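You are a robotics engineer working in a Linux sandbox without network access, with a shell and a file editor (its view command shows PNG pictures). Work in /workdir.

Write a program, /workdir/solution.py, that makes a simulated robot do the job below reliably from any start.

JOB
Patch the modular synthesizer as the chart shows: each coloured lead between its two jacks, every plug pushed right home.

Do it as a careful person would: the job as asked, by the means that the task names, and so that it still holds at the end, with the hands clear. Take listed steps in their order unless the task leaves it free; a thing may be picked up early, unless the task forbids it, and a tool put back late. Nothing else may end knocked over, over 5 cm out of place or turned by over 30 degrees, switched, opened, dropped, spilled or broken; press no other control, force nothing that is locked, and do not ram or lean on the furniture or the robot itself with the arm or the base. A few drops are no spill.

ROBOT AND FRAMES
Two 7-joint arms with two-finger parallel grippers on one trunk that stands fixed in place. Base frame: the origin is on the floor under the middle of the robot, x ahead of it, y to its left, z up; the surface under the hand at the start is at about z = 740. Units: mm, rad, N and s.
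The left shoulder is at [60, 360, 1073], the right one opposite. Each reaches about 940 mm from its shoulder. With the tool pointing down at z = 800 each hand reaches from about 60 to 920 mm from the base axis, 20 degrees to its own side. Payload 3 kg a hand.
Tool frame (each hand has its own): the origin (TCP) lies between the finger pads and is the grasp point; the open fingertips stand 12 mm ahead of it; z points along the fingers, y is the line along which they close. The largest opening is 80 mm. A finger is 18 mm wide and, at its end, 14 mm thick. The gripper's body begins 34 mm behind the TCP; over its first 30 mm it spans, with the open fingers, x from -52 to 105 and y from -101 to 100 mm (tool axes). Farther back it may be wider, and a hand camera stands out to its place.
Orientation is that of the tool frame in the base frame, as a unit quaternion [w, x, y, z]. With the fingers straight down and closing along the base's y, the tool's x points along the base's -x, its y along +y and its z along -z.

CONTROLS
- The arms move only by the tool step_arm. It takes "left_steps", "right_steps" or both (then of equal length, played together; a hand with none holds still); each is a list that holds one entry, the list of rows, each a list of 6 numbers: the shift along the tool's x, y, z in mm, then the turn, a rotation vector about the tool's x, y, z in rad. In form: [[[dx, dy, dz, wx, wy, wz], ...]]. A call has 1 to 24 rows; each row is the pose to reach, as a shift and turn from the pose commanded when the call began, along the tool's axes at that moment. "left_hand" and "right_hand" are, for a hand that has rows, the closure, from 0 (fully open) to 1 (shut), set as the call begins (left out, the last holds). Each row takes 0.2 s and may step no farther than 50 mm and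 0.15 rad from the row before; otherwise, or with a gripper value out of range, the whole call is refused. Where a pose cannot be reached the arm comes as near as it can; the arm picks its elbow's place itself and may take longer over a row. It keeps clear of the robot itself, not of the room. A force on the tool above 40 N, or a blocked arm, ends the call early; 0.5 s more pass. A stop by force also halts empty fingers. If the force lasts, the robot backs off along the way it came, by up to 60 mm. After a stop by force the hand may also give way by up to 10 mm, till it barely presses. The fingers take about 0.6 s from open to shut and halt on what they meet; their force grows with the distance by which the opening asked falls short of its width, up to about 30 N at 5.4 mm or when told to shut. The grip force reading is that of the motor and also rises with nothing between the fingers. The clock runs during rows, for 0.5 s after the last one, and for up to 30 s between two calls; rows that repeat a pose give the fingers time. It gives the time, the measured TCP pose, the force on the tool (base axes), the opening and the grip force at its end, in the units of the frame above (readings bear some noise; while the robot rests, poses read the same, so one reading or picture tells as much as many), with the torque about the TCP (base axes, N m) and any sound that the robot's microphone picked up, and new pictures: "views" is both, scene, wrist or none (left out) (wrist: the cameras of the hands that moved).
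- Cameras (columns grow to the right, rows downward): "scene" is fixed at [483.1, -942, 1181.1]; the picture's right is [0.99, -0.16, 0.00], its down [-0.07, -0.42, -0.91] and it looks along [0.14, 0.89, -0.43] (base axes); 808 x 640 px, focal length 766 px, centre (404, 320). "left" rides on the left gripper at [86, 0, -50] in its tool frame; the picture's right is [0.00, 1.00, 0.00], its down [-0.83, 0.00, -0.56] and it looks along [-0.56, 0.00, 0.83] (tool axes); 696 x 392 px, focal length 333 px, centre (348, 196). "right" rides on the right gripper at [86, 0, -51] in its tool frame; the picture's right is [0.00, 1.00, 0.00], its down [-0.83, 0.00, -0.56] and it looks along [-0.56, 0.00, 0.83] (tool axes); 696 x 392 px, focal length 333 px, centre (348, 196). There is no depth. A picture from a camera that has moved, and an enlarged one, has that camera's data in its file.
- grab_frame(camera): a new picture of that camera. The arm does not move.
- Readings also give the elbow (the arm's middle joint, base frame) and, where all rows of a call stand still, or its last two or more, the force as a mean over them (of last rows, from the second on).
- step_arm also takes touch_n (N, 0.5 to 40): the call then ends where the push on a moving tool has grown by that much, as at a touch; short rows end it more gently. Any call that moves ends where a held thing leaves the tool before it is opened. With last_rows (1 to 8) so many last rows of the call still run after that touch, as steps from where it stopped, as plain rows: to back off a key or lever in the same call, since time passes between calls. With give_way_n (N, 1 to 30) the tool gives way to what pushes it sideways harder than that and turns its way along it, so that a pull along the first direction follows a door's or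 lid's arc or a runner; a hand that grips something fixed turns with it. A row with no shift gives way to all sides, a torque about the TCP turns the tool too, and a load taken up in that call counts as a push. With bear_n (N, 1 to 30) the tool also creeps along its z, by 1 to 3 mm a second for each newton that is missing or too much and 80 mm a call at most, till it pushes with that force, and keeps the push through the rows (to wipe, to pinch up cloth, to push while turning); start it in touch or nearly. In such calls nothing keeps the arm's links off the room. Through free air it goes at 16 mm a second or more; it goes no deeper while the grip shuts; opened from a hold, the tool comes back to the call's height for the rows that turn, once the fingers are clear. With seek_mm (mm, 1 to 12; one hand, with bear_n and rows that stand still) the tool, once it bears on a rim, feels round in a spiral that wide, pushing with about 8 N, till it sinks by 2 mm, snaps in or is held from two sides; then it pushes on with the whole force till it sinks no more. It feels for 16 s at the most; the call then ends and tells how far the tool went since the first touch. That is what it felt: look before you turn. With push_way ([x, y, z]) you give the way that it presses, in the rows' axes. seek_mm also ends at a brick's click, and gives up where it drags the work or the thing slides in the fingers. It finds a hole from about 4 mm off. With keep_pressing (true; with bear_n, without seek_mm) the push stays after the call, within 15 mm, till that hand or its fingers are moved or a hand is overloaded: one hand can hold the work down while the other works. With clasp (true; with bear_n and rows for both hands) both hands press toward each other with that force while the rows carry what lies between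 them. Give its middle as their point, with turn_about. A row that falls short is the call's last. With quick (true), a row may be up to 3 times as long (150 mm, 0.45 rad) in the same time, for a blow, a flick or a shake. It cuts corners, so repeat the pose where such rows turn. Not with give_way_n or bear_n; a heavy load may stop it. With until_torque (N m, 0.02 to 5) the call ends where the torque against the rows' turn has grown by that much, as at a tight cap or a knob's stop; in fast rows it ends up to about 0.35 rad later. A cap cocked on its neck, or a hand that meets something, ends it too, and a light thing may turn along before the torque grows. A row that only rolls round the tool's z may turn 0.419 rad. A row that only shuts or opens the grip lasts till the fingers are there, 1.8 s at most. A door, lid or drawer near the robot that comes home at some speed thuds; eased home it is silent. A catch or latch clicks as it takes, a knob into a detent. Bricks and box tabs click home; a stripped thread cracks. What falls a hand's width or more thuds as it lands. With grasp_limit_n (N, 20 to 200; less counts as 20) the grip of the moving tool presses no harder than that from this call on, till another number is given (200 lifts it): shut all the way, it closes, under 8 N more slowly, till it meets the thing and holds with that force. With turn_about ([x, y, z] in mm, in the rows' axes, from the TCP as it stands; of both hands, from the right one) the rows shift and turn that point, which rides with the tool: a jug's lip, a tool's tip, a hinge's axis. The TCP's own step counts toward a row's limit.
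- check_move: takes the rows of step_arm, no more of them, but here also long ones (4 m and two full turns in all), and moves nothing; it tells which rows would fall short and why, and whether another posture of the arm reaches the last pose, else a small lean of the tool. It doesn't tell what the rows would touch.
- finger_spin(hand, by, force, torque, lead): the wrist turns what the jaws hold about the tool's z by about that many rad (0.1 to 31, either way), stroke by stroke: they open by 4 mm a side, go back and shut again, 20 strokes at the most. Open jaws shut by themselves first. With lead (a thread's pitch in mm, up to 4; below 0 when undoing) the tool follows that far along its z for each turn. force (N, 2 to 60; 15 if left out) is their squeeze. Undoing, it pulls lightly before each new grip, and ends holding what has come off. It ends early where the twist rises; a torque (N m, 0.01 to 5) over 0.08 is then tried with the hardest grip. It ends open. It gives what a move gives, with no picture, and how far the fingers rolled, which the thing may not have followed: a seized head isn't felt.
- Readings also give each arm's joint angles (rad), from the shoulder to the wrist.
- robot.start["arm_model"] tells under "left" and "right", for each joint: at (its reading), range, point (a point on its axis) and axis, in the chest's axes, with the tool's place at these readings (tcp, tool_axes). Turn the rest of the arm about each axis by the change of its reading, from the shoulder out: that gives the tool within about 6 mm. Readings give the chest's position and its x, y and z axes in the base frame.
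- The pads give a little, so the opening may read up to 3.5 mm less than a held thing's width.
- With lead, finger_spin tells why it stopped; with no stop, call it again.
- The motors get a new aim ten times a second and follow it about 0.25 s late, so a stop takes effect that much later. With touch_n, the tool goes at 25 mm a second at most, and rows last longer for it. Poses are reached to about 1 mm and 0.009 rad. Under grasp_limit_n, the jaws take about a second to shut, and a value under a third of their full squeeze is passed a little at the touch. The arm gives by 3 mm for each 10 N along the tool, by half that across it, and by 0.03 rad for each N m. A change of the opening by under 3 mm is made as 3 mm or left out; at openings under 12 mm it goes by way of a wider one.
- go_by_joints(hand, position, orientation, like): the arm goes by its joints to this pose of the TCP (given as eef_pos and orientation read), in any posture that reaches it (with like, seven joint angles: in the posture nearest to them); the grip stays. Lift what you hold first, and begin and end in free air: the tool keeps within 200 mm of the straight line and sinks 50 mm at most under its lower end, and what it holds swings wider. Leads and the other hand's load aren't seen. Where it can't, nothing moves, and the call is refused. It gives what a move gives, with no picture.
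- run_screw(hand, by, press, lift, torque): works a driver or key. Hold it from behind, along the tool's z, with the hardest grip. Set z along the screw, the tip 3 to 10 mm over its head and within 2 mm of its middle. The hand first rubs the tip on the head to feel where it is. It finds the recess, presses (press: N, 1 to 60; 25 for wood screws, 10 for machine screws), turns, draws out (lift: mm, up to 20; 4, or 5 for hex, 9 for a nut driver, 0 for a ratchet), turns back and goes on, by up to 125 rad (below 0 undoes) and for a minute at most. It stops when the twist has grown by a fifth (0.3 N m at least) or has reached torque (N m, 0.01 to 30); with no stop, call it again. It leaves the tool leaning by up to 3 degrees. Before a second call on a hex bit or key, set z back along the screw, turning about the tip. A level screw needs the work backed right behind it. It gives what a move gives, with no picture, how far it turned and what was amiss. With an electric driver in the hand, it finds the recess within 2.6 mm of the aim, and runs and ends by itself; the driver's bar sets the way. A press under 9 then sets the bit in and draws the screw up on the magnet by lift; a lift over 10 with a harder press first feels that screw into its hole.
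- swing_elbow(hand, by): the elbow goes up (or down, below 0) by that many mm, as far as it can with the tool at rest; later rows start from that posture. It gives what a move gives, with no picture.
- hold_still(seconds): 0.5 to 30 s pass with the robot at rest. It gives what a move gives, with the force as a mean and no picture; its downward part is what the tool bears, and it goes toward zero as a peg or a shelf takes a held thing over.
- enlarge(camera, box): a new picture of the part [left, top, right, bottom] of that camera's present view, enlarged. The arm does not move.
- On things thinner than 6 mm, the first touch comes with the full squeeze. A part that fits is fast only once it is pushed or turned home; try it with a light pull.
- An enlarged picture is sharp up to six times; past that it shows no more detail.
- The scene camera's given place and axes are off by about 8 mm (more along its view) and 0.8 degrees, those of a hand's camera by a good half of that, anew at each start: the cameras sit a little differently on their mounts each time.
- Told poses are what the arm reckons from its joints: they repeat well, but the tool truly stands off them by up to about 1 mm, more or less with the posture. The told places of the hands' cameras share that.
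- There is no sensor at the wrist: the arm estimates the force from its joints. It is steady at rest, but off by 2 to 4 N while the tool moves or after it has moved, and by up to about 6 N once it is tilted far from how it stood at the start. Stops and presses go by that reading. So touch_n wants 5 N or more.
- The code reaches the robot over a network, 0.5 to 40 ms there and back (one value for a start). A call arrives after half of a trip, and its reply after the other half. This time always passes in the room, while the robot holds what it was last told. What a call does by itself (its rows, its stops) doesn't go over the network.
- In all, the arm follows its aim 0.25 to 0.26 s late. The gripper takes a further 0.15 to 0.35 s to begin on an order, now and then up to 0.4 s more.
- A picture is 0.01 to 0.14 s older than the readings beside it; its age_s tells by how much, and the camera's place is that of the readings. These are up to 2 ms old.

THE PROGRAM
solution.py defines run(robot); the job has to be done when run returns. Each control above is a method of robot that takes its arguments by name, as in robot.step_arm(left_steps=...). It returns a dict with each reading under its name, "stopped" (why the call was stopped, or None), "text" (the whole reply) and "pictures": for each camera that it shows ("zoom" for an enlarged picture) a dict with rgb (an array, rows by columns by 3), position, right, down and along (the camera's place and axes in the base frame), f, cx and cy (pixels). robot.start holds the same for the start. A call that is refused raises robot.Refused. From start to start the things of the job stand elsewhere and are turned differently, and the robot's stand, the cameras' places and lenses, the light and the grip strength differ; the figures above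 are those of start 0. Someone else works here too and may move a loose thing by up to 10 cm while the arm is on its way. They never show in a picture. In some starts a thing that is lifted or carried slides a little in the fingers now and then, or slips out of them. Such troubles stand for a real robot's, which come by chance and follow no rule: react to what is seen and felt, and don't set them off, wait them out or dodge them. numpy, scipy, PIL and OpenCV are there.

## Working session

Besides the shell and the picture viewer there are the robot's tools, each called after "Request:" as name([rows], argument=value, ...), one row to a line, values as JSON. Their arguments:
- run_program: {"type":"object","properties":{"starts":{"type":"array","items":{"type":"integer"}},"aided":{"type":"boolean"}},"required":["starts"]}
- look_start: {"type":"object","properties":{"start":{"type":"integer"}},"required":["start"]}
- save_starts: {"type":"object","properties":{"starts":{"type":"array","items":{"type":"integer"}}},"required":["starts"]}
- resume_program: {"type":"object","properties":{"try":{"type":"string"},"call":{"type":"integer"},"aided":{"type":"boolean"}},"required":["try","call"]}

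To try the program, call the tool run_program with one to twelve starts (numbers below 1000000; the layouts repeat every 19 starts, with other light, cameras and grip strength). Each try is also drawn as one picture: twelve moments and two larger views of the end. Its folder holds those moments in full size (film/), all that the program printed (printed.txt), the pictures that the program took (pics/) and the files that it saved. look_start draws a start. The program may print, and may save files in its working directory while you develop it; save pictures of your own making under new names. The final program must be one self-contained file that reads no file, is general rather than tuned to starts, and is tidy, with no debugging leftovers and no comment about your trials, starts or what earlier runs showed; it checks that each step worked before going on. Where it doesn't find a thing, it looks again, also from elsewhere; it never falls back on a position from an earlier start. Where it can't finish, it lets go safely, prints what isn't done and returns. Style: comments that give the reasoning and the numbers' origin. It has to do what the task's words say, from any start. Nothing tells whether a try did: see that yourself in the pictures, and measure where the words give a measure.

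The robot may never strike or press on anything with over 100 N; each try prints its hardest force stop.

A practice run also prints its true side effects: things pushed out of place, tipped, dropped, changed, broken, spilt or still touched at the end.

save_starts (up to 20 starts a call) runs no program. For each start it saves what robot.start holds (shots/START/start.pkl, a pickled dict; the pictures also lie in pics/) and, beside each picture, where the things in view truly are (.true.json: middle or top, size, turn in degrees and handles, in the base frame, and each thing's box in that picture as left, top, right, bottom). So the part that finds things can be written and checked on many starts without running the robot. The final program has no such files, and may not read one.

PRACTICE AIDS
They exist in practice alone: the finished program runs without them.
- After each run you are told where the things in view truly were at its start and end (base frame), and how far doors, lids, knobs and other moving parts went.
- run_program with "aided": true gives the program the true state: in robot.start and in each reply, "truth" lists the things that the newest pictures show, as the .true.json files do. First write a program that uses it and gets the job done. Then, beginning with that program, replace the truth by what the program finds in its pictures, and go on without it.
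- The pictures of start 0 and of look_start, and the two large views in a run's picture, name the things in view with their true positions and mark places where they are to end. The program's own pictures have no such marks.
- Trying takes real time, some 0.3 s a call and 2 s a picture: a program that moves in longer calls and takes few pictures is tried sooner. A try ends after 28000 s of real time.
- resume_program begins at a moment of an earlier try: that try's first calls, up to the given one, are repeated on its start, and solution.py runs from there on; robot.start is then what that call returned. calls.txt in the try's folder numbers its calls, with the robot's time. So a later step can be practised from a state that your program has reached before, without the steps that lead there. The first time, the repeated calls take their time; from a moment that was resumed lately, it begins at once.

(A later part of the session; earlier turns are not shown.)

```bash
cd /workdir; dev/build.sh; awk 'length>100' solution.py; grep -n "log(\|snap(\|open(\|pickle" solution.py; cat src/a_head.py src/b_view.py src/c_panel.py src/d_chart.py
```

```text
2080 solution.py
146:        return np.log(self.rgb.mean(2) + 8.0)
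"""Patch the modular synthesizer as its chart shows.

A plug lies on the table but has to go in upright, between neighbours 34 mm away, and only a hand
that holds it from behind has room for that. So one hand (the giver) picks the plug up by its front
end and holds it out, and the other (the inserter) takes it along its axis and pushes it home.

Lengths are in mm, forces in N and angles in degrees; places are in the base frame unless said.
"""
import contextlib
import itertools

import cv2
import numpy as np
from scipy.optimize import least_squares
from scipy.spatial import cKDTree
from scipy.spatial.transform import Rotation

# The synthesizer, from the middle of its front row of jacks: x to its back, y to its left.
# The jacks stand on a 34 mm grid in two rows 36 mm apart, each in a dark ring.
JACKS = {
    "SEQ CLOCK": (0, 187), "SEQ GATE": (0, 153), "SEQ PITCH": (36, 187),
    "OSC PITCH": (36, 119), "OSC SINE": (36, 85), "OSC RAMP": (0, 85),
    "ENV GATE": (0, 51), "ENV OUT": (36, 17), "LFO SINE": (0, -17), "LFO SQUARE": (36, -51),
    "FILTER IN": (36, -85), "FILTER CUTOFF": (0, -85), "FILTER OUT": (0, -119),
    "AMP LEVEL": (36, -153), "AMP OUT": (36, -187), "AMP IN": (0, -187),
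}
JACK_XY = np.array(list(JACKS.values()), float)
RING_RADIUS = 6.2
CASE_X, CASE_Y, CASE_HEIGHT, KNOBS_X = (-24.0, 112.0), 218.0, 52.0, 95.0
TABLE_Z = 740.0  # from the task; the panel's measured height refines it
TABLE_FRONT = 345.0  # the table begins at this x at the latest

# A plug, measured back from the front face of its body: pin ahead, then body, sleeve and cord.
PIN, BODY, SLEEVE = 14.0, 26.0, 10.0
BODY_RADIUS, CORD_RADIUS, CORD_LENGTH = 5.45, 2.0, 296.0
HUES = {"red": 0, "orange": 24, "yellow": 47, "green": 138, "blue": 222, "purple": 270}

HANDS = ("left", "right")
OTHER = {"left": "right", "right": "left"}
SIDE = {"left": 1.0, "right": -1.0}
UP = np.array([0.0, 0.0, 1.0])
DOWN = np.diag([-1.0, 1.0, -1.0])  # fingers down, camera toward the robot


class Trouble(Exception):
    """A step did not work; the caller looks again and tries anew."""


# ---------------------------------------------------------------------------- geometry

def unit(v):
    v = np.asarray(v, float)
    return v / np.maximum(np.linalg.norm(v, axis=-1, keepdims=True), 1e-9)


def turn(axis, degrees):
    return Rotation.from_euler(axis, degrees, degrees=True).as_matrix()


def from_rotvec(vector):
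    return Rotation.from_rotvec(vector).as_matrix()


def to_rotvec(matrix):
    return Rotation.from_matrix(matrix).as_rotvec()


def heading(v):
    return np.degrees(np.arctan2(v[1], v[0]))


def level(degrees):
    """The level unit vector with this heading."""
    return turn("z", degrees)[:, 0]


def wrap(degrees):
    return (degrees + 180.0) % 360.0 - 180.0


def at_height(point, z):
    return np.array([point[0], point[1], z], float)


def upright(yaw, lean=0.0):
    """Fingers down, turned by yaw; a lean of 34 makes the hand's camera look straight down."""
    return turn("z", yaw) @ turn("y", lean) @ DOWN


# ---------------------------------------------------------------------------- pictures

class View:
    """A picture of a hand's camera, with the camera's place corrected by its mounting error."""

    def __init__(self, picture, hand, tool, mount, gain, solids=()):
        self.rgb = np.asarray(picture["rgb"]).astype(np.float32) / np.float32(gain)
        self.f = picture["f"]
        self.centre = np.array([picture["cx"], picture["cy"]]) - 0.5  # in array indices
        self.told_place = np.array(picture["position"], float)
        self.told_axes = np.array([picture[k] for k in ("right", "down", "along")], float).T
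        self.hand, self.tool, self.solids = hand, tool, solids
        self.remount(mount)
        self._colours = None

    def remount(self, mount):
        """mount: the camera's shift (mm) and turn (rad) from its told place, in tool axes."""
        axes = self.tool[1]
        self.place = self.told_place + axes @ mount[:3]
        self.axes = from_rotvec(axes @ mount[3:]) @ self.told_axes

    def project(self, points):
        local = (np.asarray(points, float) - self.place) @ self.axes
        return self.centre + self.f * local[..., :2] / np.maximum(local[..., 2:], 1.0)

    def ray(self, pixels):
        local = (np.asarray(pixels, float) - self.centre) / self.f
        return np.concatenate([local, np.ones_like(local[..., :1])], -1) @ self.axes.T

    def on_plane(self, pixels, z):
        ray = self.ray(pixels)
        return self.place + ray * (z - self.place[2]) / np.minimum(ray[..., 2:], -1e-3)

    def inside(self, points, margin=0):
        pixels = self.project(points)
        return np.all((pixels >= margin) & (pixels < np.array(self.rgb.shape[1::-1]) - margin), -1)

    def shows(self, points):
        """Which points are in the picture and not behind one of the solids (the hands)."""
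        shown = self.inside(points, 3)
        for place, axes, low, high in self.solids:
            eye = (self.place - place) @ axes
            way = (points - place) @ axes - eye
            way = np.where(np.abs(way) < 1e-6, 1e-6, way)
            near, far = np.sort([(low - eye) / way, (high - eye) / way], axis=0)
            shown &= np.maximum(near.max(-1), 0.1) > np.minimum(far.min(-1), 1.0)
        return shown

    def sample(self, image, points, outside=0.0):
        """The values of an image of this view at the points' pixels."""
        pixels = np.clip(self.project(points), -9, 9999).astype(np.float32)
        rows = pixels if pixels.ndim == 3 else pixels.reshape(-1, 1, 2)
        values = cv2.remap(image, rows, None, cv2.INTER_LINEAR, borderValue=float(outside))
        return values.reshape(pixels.shape[:-1])

    def brightness(self):
        return np.log(self.rgb.mean(2) + 8.0)

    def mask(self, colour=None, thin=False):
        """1 where the picture shows this lead colour (any of them if None), else 0.

        From afar a cord is 3 pixels wide, and blur takes a third of its colour; thin allows for it.
        """
        if self._colours is None:
            rgb = cv2.GaussianBlur(self.rgb, (0, 0), 0.6)
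            hue = cv2.cvtColor(rgb, cv2.COLOR_RGB2HSV)[..., 0]
            off = np.abs(wrap(hue[..., None] - np.float32(list(HUES.values()))))
            # Leads are 0.5 to 0.85 saturated; half of that marks their edge. The 12 keeps the
            # grain of dark parts from passing as colour. Wood is as warm as a faint cord.
            strength = np.ptp(rgb, axis=2) / (rgb.max(2) + 12.0) * (off.min(2) < 25)
            nearest = off.argmin(2)
            self._colours = [np.where(strength > np.float32(needed)[nearest], nearest, -1)
                             for needed in ((0.42, 0.45, 0.42, 0.27, 0.33, 0.25),
                                            (0.38, 0.42, 0.38, 0.18, 0.24, 0.18))]
        colours = self._colours[thin]
        return np.float32(colours >= 0 if colour is None else colours == list(HUES).index(colour))


def white_balance(rgb):
    """Table and panel fill most of a picture from above, and they are nearly grey."""
    pixels = np.asarray(rgb, float).reshape(-1, 3)
    pixels = pixels[pixels.mean(1) >= np.median(pixels.mean(1))]
    return np.median(pixels / np.maximum(pixels.mean(1, keepdims=True), 1.0), axis=0)


def grid(x_range, y_range, z, step=1.0):
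    x, y = np.meshgrid(np.arange(*x_range, step), np.arange(*y_range, step), indexing="ij")
    return np.stack([x, y, np.full_like(x, z, float)], -1)


def circle(count):
    angles = np.arange(count) * 2 * np.pi / count
    return np.stack([np.cos(angles), np.sin(angles), np.zeros(count)], -1)


# ---------------------------------------------------------------------------- the panel

class Panel:
    """Where the synthesizer stands: the middle of its front row of jacks, and its yaw."""

    def __init__(self, origin, yaw):
        self.origin, self.yaw = np.array(origin, float), float(yaw)
        self.axes = turn("z", yaw)
        self.z = self.origin[2]
        self.table = self.z - CASE_HEIGHT
        self.jacks = self.origin + JACK_XY @ self.axes[:, :2].T

    def local(self, points):
        return (np.asarray(points, float) - self.origin) @ self.axes

    def place(self, local):
        return self.origin + np.asarray(local, float) @ self.axes.T

    def distance(self, points):
        """How far points are from the case, seen from above; below 0 inside it."""
        local = self.local(points)
        x = np.maximum(CASE_X[0] - local[..., 0], local[..., 0] - CASE_X[1])
        y = np.abs(local[..., 1]) - CASE_Y
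        return np.hypot(np.maximum(x, 0), np.maximum(y, 0)) + np.minimum(np.maximum(x, y), 0)

    def floor(self, point):
        """The height of the top under a point."""
        return self.z if point[2] > self.z and self.distance(point) < 0 else self.table

    def in_work_area(self, points):
        """Which points are over the table, but not behind the case, where the chart stands."""
        local = self.local(points)
        behind = (local[..., 0] > CASE_X[1] + 20) & (np.abs(local[..., 1]) < CASE_Y + 20)
        return ~behind & (np.abs(points[..., 0] - 600) < 400) & (np.abs(points[..., 1]) < 570)


def find_rings(view, z, x_range, y_range):
    """The places on the plane z that are dark in a ring and brighter all round it."""
    points = grid(x_range, y_range, z)
    plan = cv2.GaussianBlur(view.sample(view.brightness(), points), (0, 0), 0.7)

    def shifted(offset):
        move = np.float32([[1, 0, -offset[1]], [0, 1, -offset[0]]])
        return cv2.warpAffine(plan, move, plan.shape[::-1])

    steps = [shifted(way * (RING_RADIUS + 1.8)) - shifted(way * (RING_RADIUS - 1.6))
             for way in circle(10)]
    score = np.sort(steps, axis=0)[2] * view.inside(points, 8)  # a label may spoil two ways
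    return points[(score > 0.07) & (score >= cv2.dilate(score, np.ones((13, 13))))]


def fit_ring(view, guess, share=0.7):
    """The middle of the ring near guess, from at least that share of its outer edge, or None."""
    ways, radii = circle(48), np.arange(3.6, 9.0, 0.1)
    brightness, coloured = view.brightness(), view.mask()
    middle = np.array(guess, float)
    for _ in range(3):
        points = middle + ways[:, None] * radii[:, None]
        rise = cv2.GaussianBlur(view.sample(brightness, points), (15, 1), 2.5)
        rise = rise[:, 8:] - rise[:, :-8]
        edge = radii[4:-4][rise.argmax(1)]
        seen = (rise.max(1) > 0.08) & (view.sample(coloured, points, 1).max(1) < 0.5)
        if seen.mean() < share:
            return None
        edges = (middle + ways * edge[:, None])[seen, :2]
        fit = least_squares(
            lambda c: np.append(np.linalg.norm(edges - c[:2], axis=1) - c[2], c[2] - RING_RADIUS),
            [*middle[:2], RING_RADIUS], loss="cauchy", f_scale=0.2)
        middle[:2] = fit.x[:2]
    round_enough = (np.abs(fit.fun[:-1]) < 0.45).sum() >= share * len(ways)
    # Blur makes a dark ring look up to a millimetre smaller.
    return middle if round_enough and -1.6 < fit.x[2] - RING_RADIUS < 0.7 else None


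def match_panel(rings, z):
    """The panel whose jacks lie on most of the rings, or None if too few do."""
    needed = 11  # shifted along itself, the pattern matches 9 jacks at the most
    if len(rings) < needed:
        return None
    tree, best = cKDTree(rings[:, :2]), (0.0, None)
    for yaw in np.arange(-60.0, 60.0, 0.75):
        pattern = JACK_XY @ turn("z", yaw)[:2, :2].T
        origins = (rings[:, None, :2] - pattern).reshape(-1, 2)
        misses = tree.query(origins[:, None] + pattern, distance_upper_bound=9.0)[0]
        scores = np.maximum(1 - (misses / 9.0) ** 2, 0).sum(1)
        if scores.max() > best[0]:
            best = (scores.max(), Panel([*origins[scores.argmax()], z], yaw))
    matched = (tree.query(best[1].jacks[:, :2])[0] < 9.0).sum()
    return best[1] if matched >= needed else None


def sight_jacks(view, panel):
    """The jacks that a view shows near their expected places, as (indices, pixels)."""
    low, high = panel.jacks.min(0) - 30, panel.jacks.max(0) + 30
    rings = find_rings(view, panel.z, (low[0], high[0]), (low[1], high[1]))
    misses, indices = cKDTree(panel.jacks).query(rings)
    fits = [(i, fit_ring(view, ring)) for ring, miss, i in zip(rings, misses, indices) if miss < 15]
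    fits = [(i, view.project(ring)) for i, ring in fits if ring is not None]
    return [i for i, _ in fits], np.array([pixel for _, pixel in fits])


def calibrate(views, panel):
    """Fit the panel's place and both cameras' mounting errors to the rings in all the views.

    Each view may also stand off by the arm's own error. The task gives the sizes: about 4 mm and
    0.5 degrees for a mount, under 1 mm for an arm. Returns the panel, the mounts and the misfit.
    """
    sights = [(view, *sight_jacks(view, panel)) for view in views]
    sights = [sight for sight in sights if len(sight[1]) >= 3]
    if min(sum(sight[0].hand == hand for sight in sights) for hand in HANDS) < 3:
        raise Trouble("a camera sees too little of the panel")
    mount_size = np.repeat([4.0, np.radians(0.5)], 3)
    arm_size = np.repeat([0.4, np.radians(0.05)], 3)

    def unpack(x):
        mounts = dict(zip(HANDS, x[4:16].reshape(2, 6) * mount_size))
        return Panel(panel.origin + x[:3], panel.yaw + x[3]), mounts

    def misses(x):
        fitted, mounts = unpack(x)
        result = []
        for (view, index, pixels), own in zip(sights, x[16:].reshape(-1, 6)):
            view.remount(mounts[view.hand] + own * arm_size)
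            result.append((view.project(fitted.jacks[index]) - pixels).ravel() * 333 / view.f)
        return np.concatenate(result)

    x = np.zeros(16 + 6 * len(sights))
    for scale in (20.0, 0.5):  # first in plain squares, then deaf to a misread ring
        x = least_squares(lambda x: np.append(np.arcsinh(misses(x) / scale) * scale / 0.15, x[4:]),
                          x).x
    misfit = np.median(np.abs(misses(x)))
    fitted, mounts = unpack(x)
    for view in views:
        view.remount(mounts[view.hand])
    return fitted, mounts, misfit


def panel_plan(views, panel, margin=0):
    """The panel's fine detail in its own axes, at 2 mm a pixel, without leads and hands."""
    wider = np.array([-margin, margin])
    points = panel.place(grid(CASE_X + wider, (-CASE_Y, CASE_Y) + wider, 0, 2.0))
    total, count = 0.0, 0.0
    for view in views:
        plan = view.sample(cv2.GaussianBlur(view.brightness(), (0, 0), 1.0), points)
        shown = view.shows(points) & (view.sample(view.mask(), points) < 0.1)
        shown = cv2.erode(np.float32(shown), np.ones((5, 5)))
        total += np.clip(plan - cv2.GaussianBlur(plan, (0, 0), 2.0), -0.15, 0.15) * shown
        count += shown
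    return total / np.maximum(count, 1)


def track_panel(views, panel, known):
    """Where the panel is now, found by sliding its known plan over the views.

    It may have gone 130 mm and turned 30 degrees: the task says that things are moved by up to 100.
    """
    reach, rim = 65, 30  # pixels; the rim gives the plan room to turn
    seen, known = panel_plan(views, panel, 2 * (reach + rim)), np.pad(known, rim)
    pivot = (rim + CASE_Y / 2, rim - CASE_X[0] / 2)
    yaws = np.arange(-60, 61) / 2
    turned = [cv2.warpAffine(known, cv2.getRotationMatrix2D(pivot, yaw, 1), known.shape[::-1])
              for yaw in yaws]
    scores = np.array([cv2.matchTemplate(seen, plan, cv2.TM_CCORR) for plan in turned])
    scores /= (known ** 2).sum()
    # A score is the share of the plan that is seen again; chance alone gives a few hundredths.
    unmoved = scores[59:62, reach - 1:reach + 2, reach - 1:reach + 2].max()
    if scores.max() < max(0.08, 1.4 * unmoved):
        return panel
    yaw, *shift = np.unravel_index(scores.argmax(), scores.shape)
    return Panel(panel.place([*2 * np.subtract(shift, reach), 0]), panel.yaw + yaws[yaw])


# ---------------------------------------------------------------------------- the chart

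def find_dots(views):
    """The round coloured spots in views from one place, as (leftward, upward) slopes of their
    rays and their colours."""
    ahead = views[0].axes[:, 2]
    left = unit(np.cross(UP, ahead))
    frame = np.stack([left, np.cross(ahead, left), ahead], 1)
    dots, colours = [], []
    for view in views:
        mask = np.uint8(view.mask())
        depth = cv2.GaussianBlur(cv2.distanceTransform(mask, cv2.DIST_L2, 5), (0, 0), 1.0)
        peaks = (depth > 2.8) & (depth < 20) & (depth >= cv2.dilate(depth, np.ones((9, 9))))
        for row, column in np.argwhere(peaks):
            rays = view.ray([column, row] + circle(24)[:, :2] * (2 * depth[row, column] + 2))
            if view.sample(view.mask(), view.place + 100 * rays, 1).mean() > 0.45:
                continue  # a bar or a patch, not a dot with a thin line at it
            ray = view.ray([column, row]) @ frame
            dot = ray[:2] / ray[2]
            if all(np.linalg.norm(dot - other) > 0.008 for other in dots):
                core = np.s_[row - 2:row + 3, column - 2:column + 3]
                dots.append(dot)
                colours.append(max(HUES, key=lambda colour: view.mask(colour)[core].sum()))
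    return np.array(dots), colours


def read_chart(views):
    """The chart's diagram is a drawing of the panel with a coloured dot on each jack in use.

    Three neighbouring dots taken for three neighbouring jacks give a trial map from the picture to
    the panel, which is then grown into a homography. Returns {colour: (jack, jack)}, or None.
    """
    dots, colours = find_dots(views)
    if len(dots) < 6:
        return None
    jack_tree = cKDTree(JACK_XY)
    jack_triples = JACK_XY[[(i, *pair) for i, near in enumerate(jack_tree.query(JACK_XY, 7)[1])
                            for pair in itertools.permutations(near[1:], 2)]]
    dots_h = np.column_stack([dots, np.ones(len(dots))])
    trials = []
    for i, near in enumerate(cKDTree(dots).query(dots, 4)[1]):
        for pair in itertools.combinations(near[1:], 2):
            maps = np.linalg.pinv(dots_h[[i, *pair]]) @ jack_triples
            # The pattern is the same upside down: up has to be the back row and left the left.
            maps = maps[(maps[:, 1, 0] > 500 / 3) & (maps[:, 0, 1] > 500 / 3)
                        & (np.linalg.det(maps[:, :2]) < 0)]
            placed = dots_h @ maps
            trials += zip((jack_tree.query(placed)[0] < 10).sum(1), placed)
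    best = {}
    for _, placed in sorted(trials, key=lambda trial: -trial[0])[:60]:
        for tolerance in (10, 12, 10, 8, 4):
            misses, jacks = jack_tree.query(placed)
            near = misses < tolerance
            homography = None
            if near.sum() >= 6:
                homography = cv2.findHomography(dots[near], JACK_XY[jacks[near]])[0]
            if homography is None:
                break
            placed = cv2.perspectiveTransform(dots[None], homography)[0]
        else:
            found = {int(jacks[i]): colours[i] for i in np.flatnonzero(near)}
            best = max(best, found, key=len)
    chart = {colour: tuple(jack for jack in sorted(best) if best[jack] == colour)
             for colour in HUES if colour in best.values()}
    return chart if len(best) >= 6 and all(len(pair) == 2 for pair in chart.values()) else None
```

```bash
cd /workdir; cat src/e_plug.py src/g_scene.py
```

```text
# ---------------------------------------------------------------------------- plugs

class Plug:
    """A plug's pose: the middle of its body's front face and the way its pin points."""

    def __init__(self, front, way, match=1.0):
        self.front, self.way, self.match = np.array(front, float), unit(way), match

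    @property
    def tip(self):
        return self.front + PIN * self.way

    @property
    def middle(self):
        return self.front - BODY / 2 * self.way

    def seen_from(self, tool):
        return Plug((self.front - tool[0]) @ tool[1], self.way @ tool[1], self.match)

    def carried_by(self, tool):
        return Plug(tool[0] + tool[1] @ self.front, tool[1] @ self.way, self.match)


def outline(eye, plug):
    """Points on a plug's coloured outline as seen from eye, and their outward normals.

    The pin is bare metal and hardly shows against table or panel, so it is left out.
    """
    sight = unit(plug.middle - eye)
    side = unit(np.cross(plug.way, sight))
    ahead = unit(plug.way - (plug.way @ sight) * sight)
    rim = np.cross(plug.way, side)
    rim *= np.sign(rim @ ahead + 1e-9)
    slant = abs(plug.way @ sight)
    rings = [(back, BODY_RADIUS) for back in np.arange(1.5, BODY - 1, 1.5)]
    hidden = 1.5 + 4.0 * slant / np.sqrt(1.001 - slant ** 2)  # of the sleeve, by the body's edge
    rings += [(BODY + back, 3.7 - 0.13 * back) for back in np.arange(hidden, SLEEVE - 0.9, 1.5)]
    points = [plug.front - back * plug.way + sign * radius * side
              for back, radius in rings for sign in (-1, 1)]
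    normals = [sign * side for _ in rings for sign in (-1, 1)]
    for share in (0.1, 0.3, 0.45, 0.55, 0.65, 0.75, 0.82):
        rest = np.sqrt(1 - share ** 2)
        for sign in (-1, 1):
            spoke = BODY_RADIUS * (sign * share * side + rest * rim)
            normal = unit(sign * share * slant * side + rest * ahead)
            if share > 0.4 or plug.way @ sight > 0:  # else the pin is in front of the rim
                points.append(plug.front + spoke)
                normals.append(normal)
            if share > 0.7:  # the shoulder, beside the sleeve
                points.append(plug.front - BODY * plug.way - spoke)
                normals.append(-normal)
    return np.array(points), np.array(normals)


def find_edges(view, colour, points, normals, reach):
    """How far along each normal (mm) the colour ends, nearest to the point; NaN if it doesn't."""
    pixel = np.linalg.norm(points[0] - view.place) / view.f
    step = pixel / 2
    offsets = np.arange(-np.ceil(reach / step) - 8, np.ceil(reach / step) + 9) * step
    lines = points[:, None] + normals[:, None] * offsets[:, None]
    inside = cv2.blur(view.sample(view.mask(colour), lines), (5, 1))
    ends = (inside[:, :-1] >= 0.5) & (inside[:, 1:] < 0.5) & (np.abs(offsets[1:]) <= reach + pixel)
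    end = np.where(ends, np.abs(offsets[1:]), np.inf).argmin(1)
    # The mask's border moves with blur and shade; the steepest change beside it does not.
    channels = [view.sample(np.ascontiguousarray(view.rgb[..., k]), lines) for k in range(3)]
    change = cv2.GaussianBlur(np.linalg.norm(np.diff(channels, axis=2), axis=0), (7, 1), 1.5)
    beside = np.abs(np.arange(change.shape[1]) - end[:, None]) <= 3
    weight = np.where(beside, change, 0) ** 4 + beside * 1e-9
    found = weight @ (offsets[1:] - step / 2) / weight.sum(1)
    return np.where(ends.any(1), found, np.nan)


def fit_plug(views, colour, guess, doubts, reach=4.0):
    """Fit a plug to its outline in the views, starting from guess.

    doubts(plug) gives what else is known about it, as errors in standard deviations. The result's
    match is the share of the outline in sight that lies on an edge of the colour.
    """
    across = np.linalg.svd(guess.way[None])[2][1:]

    def posed(x):
        return Plug(guess.front + x[:3], guess.way + x[3:5] / 20 @ across)

    x, match = np.zeros(5), 0.0
    for reach in (reach, reach, reach / 2, reach / 2, 1.0, 0.7):
        plug, edges, in_sight = posed(x), [], 0
        for view in views:
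            points, normals = outline(view.place, plug)
            shown = view.shows(points + normals)
            in_sight += shown.sum()
            offsets = find_edges(view, colour, points, normals, reach)
            used = shown & np.isfinite(offsets)
            arms = points[used] - plug.front
            edges.append((arms, normals[used], offsets[used]))
        arms, normals, offsets = (np.concatenate(part) for part in zip(*edges))
        if len(offsets) < 8:
            return Plug(guess.front, guess.way, 0.0)

        def misses(x):
            moved = posed(x)
            swing = np.cross(plug.way, moved.way)
            shifts = moved.front - plug.front + np.cross(swing, arms)
            return (shifts * normals).sum(1) - offsets

        scale = max(reach / 3, 0.2)
        # The last term holds a plug whose ends are out of sight, and so could slide for ever.
        x = least_squares(lambda x: np.concatenate(
            [np.arctan(misses(x) / scale) * scale / 0.3, doubts(posed(x)), x / 30]), x).x
        match = (np.abs(misses(x)) < 0.6).sum() / max(in_sight, 1)
    return Plug(posed(x).front, posed(x).way, match)


def lying_at(z):
    """What is known of a plug that lies on a top at z: it may have one end on a cord."""
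    return lambda plug: [(plug.front[2] - z - BODY_RADIUS) / 1.5, plug.way[2] / 0.06]


def fit_standing(view, colour, jack):
    """The plug that stands in the jack at this place; only its height is open."""
    def doubts(plug):
        return [*(plug.front - jack) / [0.3, 0.3, 20.0], *plug.way[:2] / 0.03]

    return max((fit_plug([view], colour, Plug(jack + proud * UP, -UP), doubts, 3.0)
                for proud in (0, 4, 8)), key=lambda plug: plug.match)


def find_plugs(view, colour, z):
    """The plugs of this colour that lie on a top at z, the best match first."""
    corners = view.on_plane([[0, 0], [695, 0], [0, 391], [695, 391]], z)
    low, high = np.clip([corners.min(0), corners.max(0)], [200, -620, z], [1000, 620, z])
    if min(high[:2] - low[:2]) < 30:
        return []
    points = grid((low[0], high[0]), (low[1], high[1]), z + BODY_RADIUS)
    mask = view.mask(colour)
    thick = cv2.blur(view.sample(mask, points), (7, 7))
    count, labels = cv2.connectedComponents(np.uint8(thick > 0.85))
    plugs = []
    for label in range(1, count):
        blob = points[labels == label]
        if not 8 < len(blob) < 900:
            continue
        shifts = grid((-9, 10), (-9, 10), 0, 1.5).reshape(-1, 1, 3)
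        best = (0.0, None)
        for angle in range(0, 360, 8):
            plug = Plug(blob.mean(0) + BODY / 2 * level(angle), level(angle))
            edge, normals = outline(view.place, plug)
            cord = plug.front - np.arange(BODY, BODY + SLEEVE + 6, 2.0)[:, None] * plug.way
            step = (view.sample(mask, edge - 1.8 * normals + shifts)
                    * (1 - view.sample(mask, edge + 1.8 * normals + shifts))).mean(1)
            scores = step * (0.4 + 0.6 * view.sample(mask, cord + shifts).mean(1))
            if scores.max() > best[0]:
                best = (scores.max(), Plug(plug.front + shifts[scores.argmax(), 0], plug.way))
        if best[0] > 0.55:
            plug = fit_plug([view], colour, best[1], lying_at(z), 2.0)
            plugs.append(Plug(plug.front, plug.way, best[0]))
    return sorted(plugs, key=lambda plug: -plug.match)


def locate_plug(views, colour, expected, floor):
    """The plug that is about where expected, from two views side by side; None if there is none.

    Mostly it lies flat on the floor, but a curled cord can tip it or hold it up in the air.
    """
    def anyhow(plug):
        return [(plug.front[2] - floor - BODY_RADIUS) / 20, plug.way[2] / 0.5]

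    best = (0.45, None)
    for height, view in itertools.product((0, 12, 24, 36, 48), views):
        for guess in find_plugs(view, colour, floor + height):
            off = np.linalg.norm((guess.front - expected.front)[:2])
            if off > 20 + height or guess.way @ expected.way < 0.5:
                continue
            tipped = [Plug(guess.front, guess.way + slope * UP) for slope in (0, -0.35, 0.35, -0.8)]
            # A free fit can bend to the pictures, so it has to match better than a flat one.
            fits = [(0.1, fit_plug(views, colour, plug, anyhow)) for plug in tipped]
            if height == 0:
                fits.append((0.0, fit_plug(views, colour, guess, lying_at(floor), 2.0)))
            for handicap, plug in fits:
                score = plug.match - handicap - off / 200
                if plug.front[2] > floor and score > best[0]:
                    best = (score, plug)
        if best[0] > 0.7:
            break
    return best[1]


# ---------------------------------------------------------------------------- the loose leads

class Scene:
    """What views from above show of the leads: the places each covers, and its lying plugs."""

    def __init__(self, views, panel, begun):
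        self.views, self.panel, self.begun = views, panel, begun
        self.on_table, self.on_panel, self._plugs = {}, {}, {}
        for colour in HUES:
            low, high = [], []
            for view in views:
                pixels = np.argwhere(view.mask(colour, thin=True))[:, ::-1]
                rays = np.array([view.on_plane(pixels, z) for z in
                                 np.linspace(panel.table + CORD_RADIUS, panel.z + CORD_RADIUS, 6)])
                gaps = panel.distance(rays)
                low.append(rays[0][(gaps.min(0) > 3) & panel.in_work_area(rays[0])])
                high.append(rays[-1][gaps[-1] < -16])  # inside the cheeks, which are brown
            self.on_table[colour], self.on_panel[colour] = np.vstack(low), np.vstack(high)

    def plugs(self, colour):
        """The lead's plugs that lie on the table or the panel, each as it fits best in a view."""
        if colour not in self._plugs:
            panel, distinct = self.panel, []
            found = [plug for view in self.views for plug in find_plugs(view, colour, panel.table)
                     if panel.distance(plug.front) > 0 and panel.in_work_area(plug.front)]
            if self.lies_on_panel(colour):
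                found += [plug for view in self.views for plug in find_plugs(view, colour, panel.z)
                          if panel.distance(plug.front) < -16 and plug.match > 0.75]
            for plug in sorted(found, key=lambda plug: -plug.match):
                if all(np.linalg.norm(plug.middle - known.middle) > 18 for known in distinct):
                    distinct.append(plug)
            self._plugs[colour] = distinct[:2]
        return self._plugs[colour]

    def lies_on_panel(self, colour):
        """Whether a loose lead shows on the panel with 100 pixels, which is 30 mm of cord."""
        return colour not in self.begun and len(self.on_panel[colour]) > 100

    def room(self, colour, points):
        """How near the other leads come to the points; more than 40 mm counts as 40."""
        others = np.vstack([self.on_table[other] for other in HUES if other != colour])
        if len(others) < 5:
            return 40.0
        # The fifth nearest, since single pixels may be grain.
        gaps = cKDTree(others[:, :2]).query(np.atleast_2d(points)[:, :2], 5)[0][:, -1]
        return min(gaps.min(), 40.0)

    def in_own_way(self, colour, grasp):
        """How surely (0 to 1) another part of the same lead lies under or between the fingers."""
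        offsets = self.on_table[colour] - grasp.point
        along, across = np.abs(offsets @ grasp.way), np.abs(offsets @ np.cross(UP, grasp.way))
        # Seen aslant, the part itself looks up to 6 mm wider; a plug's pin shows no colour.
        length, own = (10 + PIN, BODY_RADIUS + 6) if grasp.plug else (10, CORD_RADIUS + 5)
        beside = np.sort(across[(along < length) & (across > own)])
        if colour in self.begun or len(beside) <= 12:  # pixels: 3 mm of cord
            return 0.0
        return np.clip((grasp.opening / 2 + 15 - beside[12]) / 4, 0, 1)

    def curl(self, colour, plug):
        """1 if the lead's other plug lies left of where this one points, -1 if right, else 0."""
        return sum(np.sign(np.cross(plug.way, other.middle - plug.middle)[2])
                   for other in self.plugs(colour) if other is not plug)

    def meets_case(self, colour):
        """Whether the lead comes so close to the case that it may run on underneath."""
        return (self.panel.distance(self.on_table[colour]) < 12).sum() > 3


def find_wall(view, z):
    """The y at which the table ends on the left; a wall stands there, within the elbow's reach."""
    x = view.place[0]  # the camera looks straight down
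    points = grid((x - 100, x + 60), (470, 700), z, 2.0)
    profile = np.median(view.sample(view.brightness(), points), axis=0)
    profile = profile[view.inside(points, 2).all(0)]
    steps = np.abs(profile[4:] - profile[:-4])
    return points[0, steps.argmax() + 2 if steps.max() > 0.1 else len(profile) - 1, 1]


def cord_near(points, point):
    """The middle and the way of the stretch of cord within 12 mm of point, or None."""
    near = points[np.linalg.norm(points - point, axis=1) < 12]
    if len(near) < 12:
        return None
    _, spread, ways = np.linalg.svd(near - near.mean(0), full_matrices=False)
    return (near.mean(0), ways[0]) if spread[0] > 1.8 * spread[1] else None


class Grasp:
    """Fingers down round a point of a lead over a floor; the camera's side then points along way.

    A skew turns the hand away from that. It needs a wider opening, and the closing jaws then turn
    the lead into line. facing is 1 if way points on to the lead's nearer end, else -1.
    """

    def __init__(self, hand, point, way, skew, floor, radius):
        self.hand, self.skew, self.floor = hand, skew, floor
        self.plug, self.back, self.giving, self.by_sleeve = None, None, False, False
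        self.point, self.way = np.array(point, float), unit(at_height(way, 0))
        # The hand leans with a tipped plug, up to where its camera comes near the table.
        slope = np.degrees(np.arcsin(way[2]))
        self.axes = upright(heading(-self.way) + skew, np.clip(slope, -15, 15) * (abs(slope) > 6))
        self.opening = 2 * radius + 9.5 + 22 * np.tan(np.radians(abs(skew)))
        z, lowest = point[2] - radius + FINGERTIP, floor + np.abs(self.axes[2]) @ [9, 0, FINGERTIP]
        self.hovers = z > lowest + 3
        z = z if self.hovers else lowest
        self.place = point + self.axes[:, 2] / self.axes[2, 2] * (z - point[2])

    def footprint(self):
        half = self.opening / 2 + 14
        return self.place + grid((-9, 10), (-half, half + 1), 0, 3).reshape(-1, 3) @ self.axes.T


class PlugGrasp(Grasp):
    """A grasp so far back from a plug's front."""

    def __init__(self, hand, plug, back, facing, skew, floor):
        point = plug.front - back * plug.way
        super().__init__(hand, point, facing * plug.way, skew, floor, BODY_RADIUS)
        self.plug, self.back, self.facing = plug, back, facing
        self.giving = back < BODY / 4  # the rest of the body is left for the other hand
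        self.by_sleeve = back > BODY

    def moved_to(self, plug, skew):
        return PlugGrasp(self.hand, plug, self.back, self.facing, skew, self.floor)


class CordGrasp(Grasp):
    """A grasp round the cord; end is the nearest plug, if one was seen."""

    def __init__(self, hand, point, way, skew, floor, end):
        super().__init__(hand, point, way, skew, floor, CORD_RADIUS)
        self.end, self.facing = end, np.copysign(1, (end.middle - point) @ self.way) if end else 1

    def moved_to(self, plug, skew):
        # Held up to 120 mm from its plug, the cord stays slack and the hand off the case.
        back = min(np.linalg.norm(self.end.front - self.point), 70)
        point = at_height(plug.front - back * plug.way, self.point[2])
        return CordGrasp(self.hand, point, self.facing * plug.way, skew, self.floor, plug)
```

```bash
cd /workdir; cp -r src dev/src_049; cp solution.py dev/solution_049.py; md5sum solution.py; ls runs | grep -o 'start[0-9]*' | sort -u | tr -d 'start' | sort -n | tr '\n' ' '
```

```text
dbbec920d0e4e12d24403cdb52452414  solution.py
0 1 2 3 4 5 6 7 8 9 10 11 12 13 14 15 16 17 18 19 20 21 22 23 24 25 26 27 28 29 30 31 32 33 34 35 36 37 38 40 44 45 47 48 49 50 51 52 55 57 67 68 69 76 102 104 107 108 110 111 112 113 114 116 
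```

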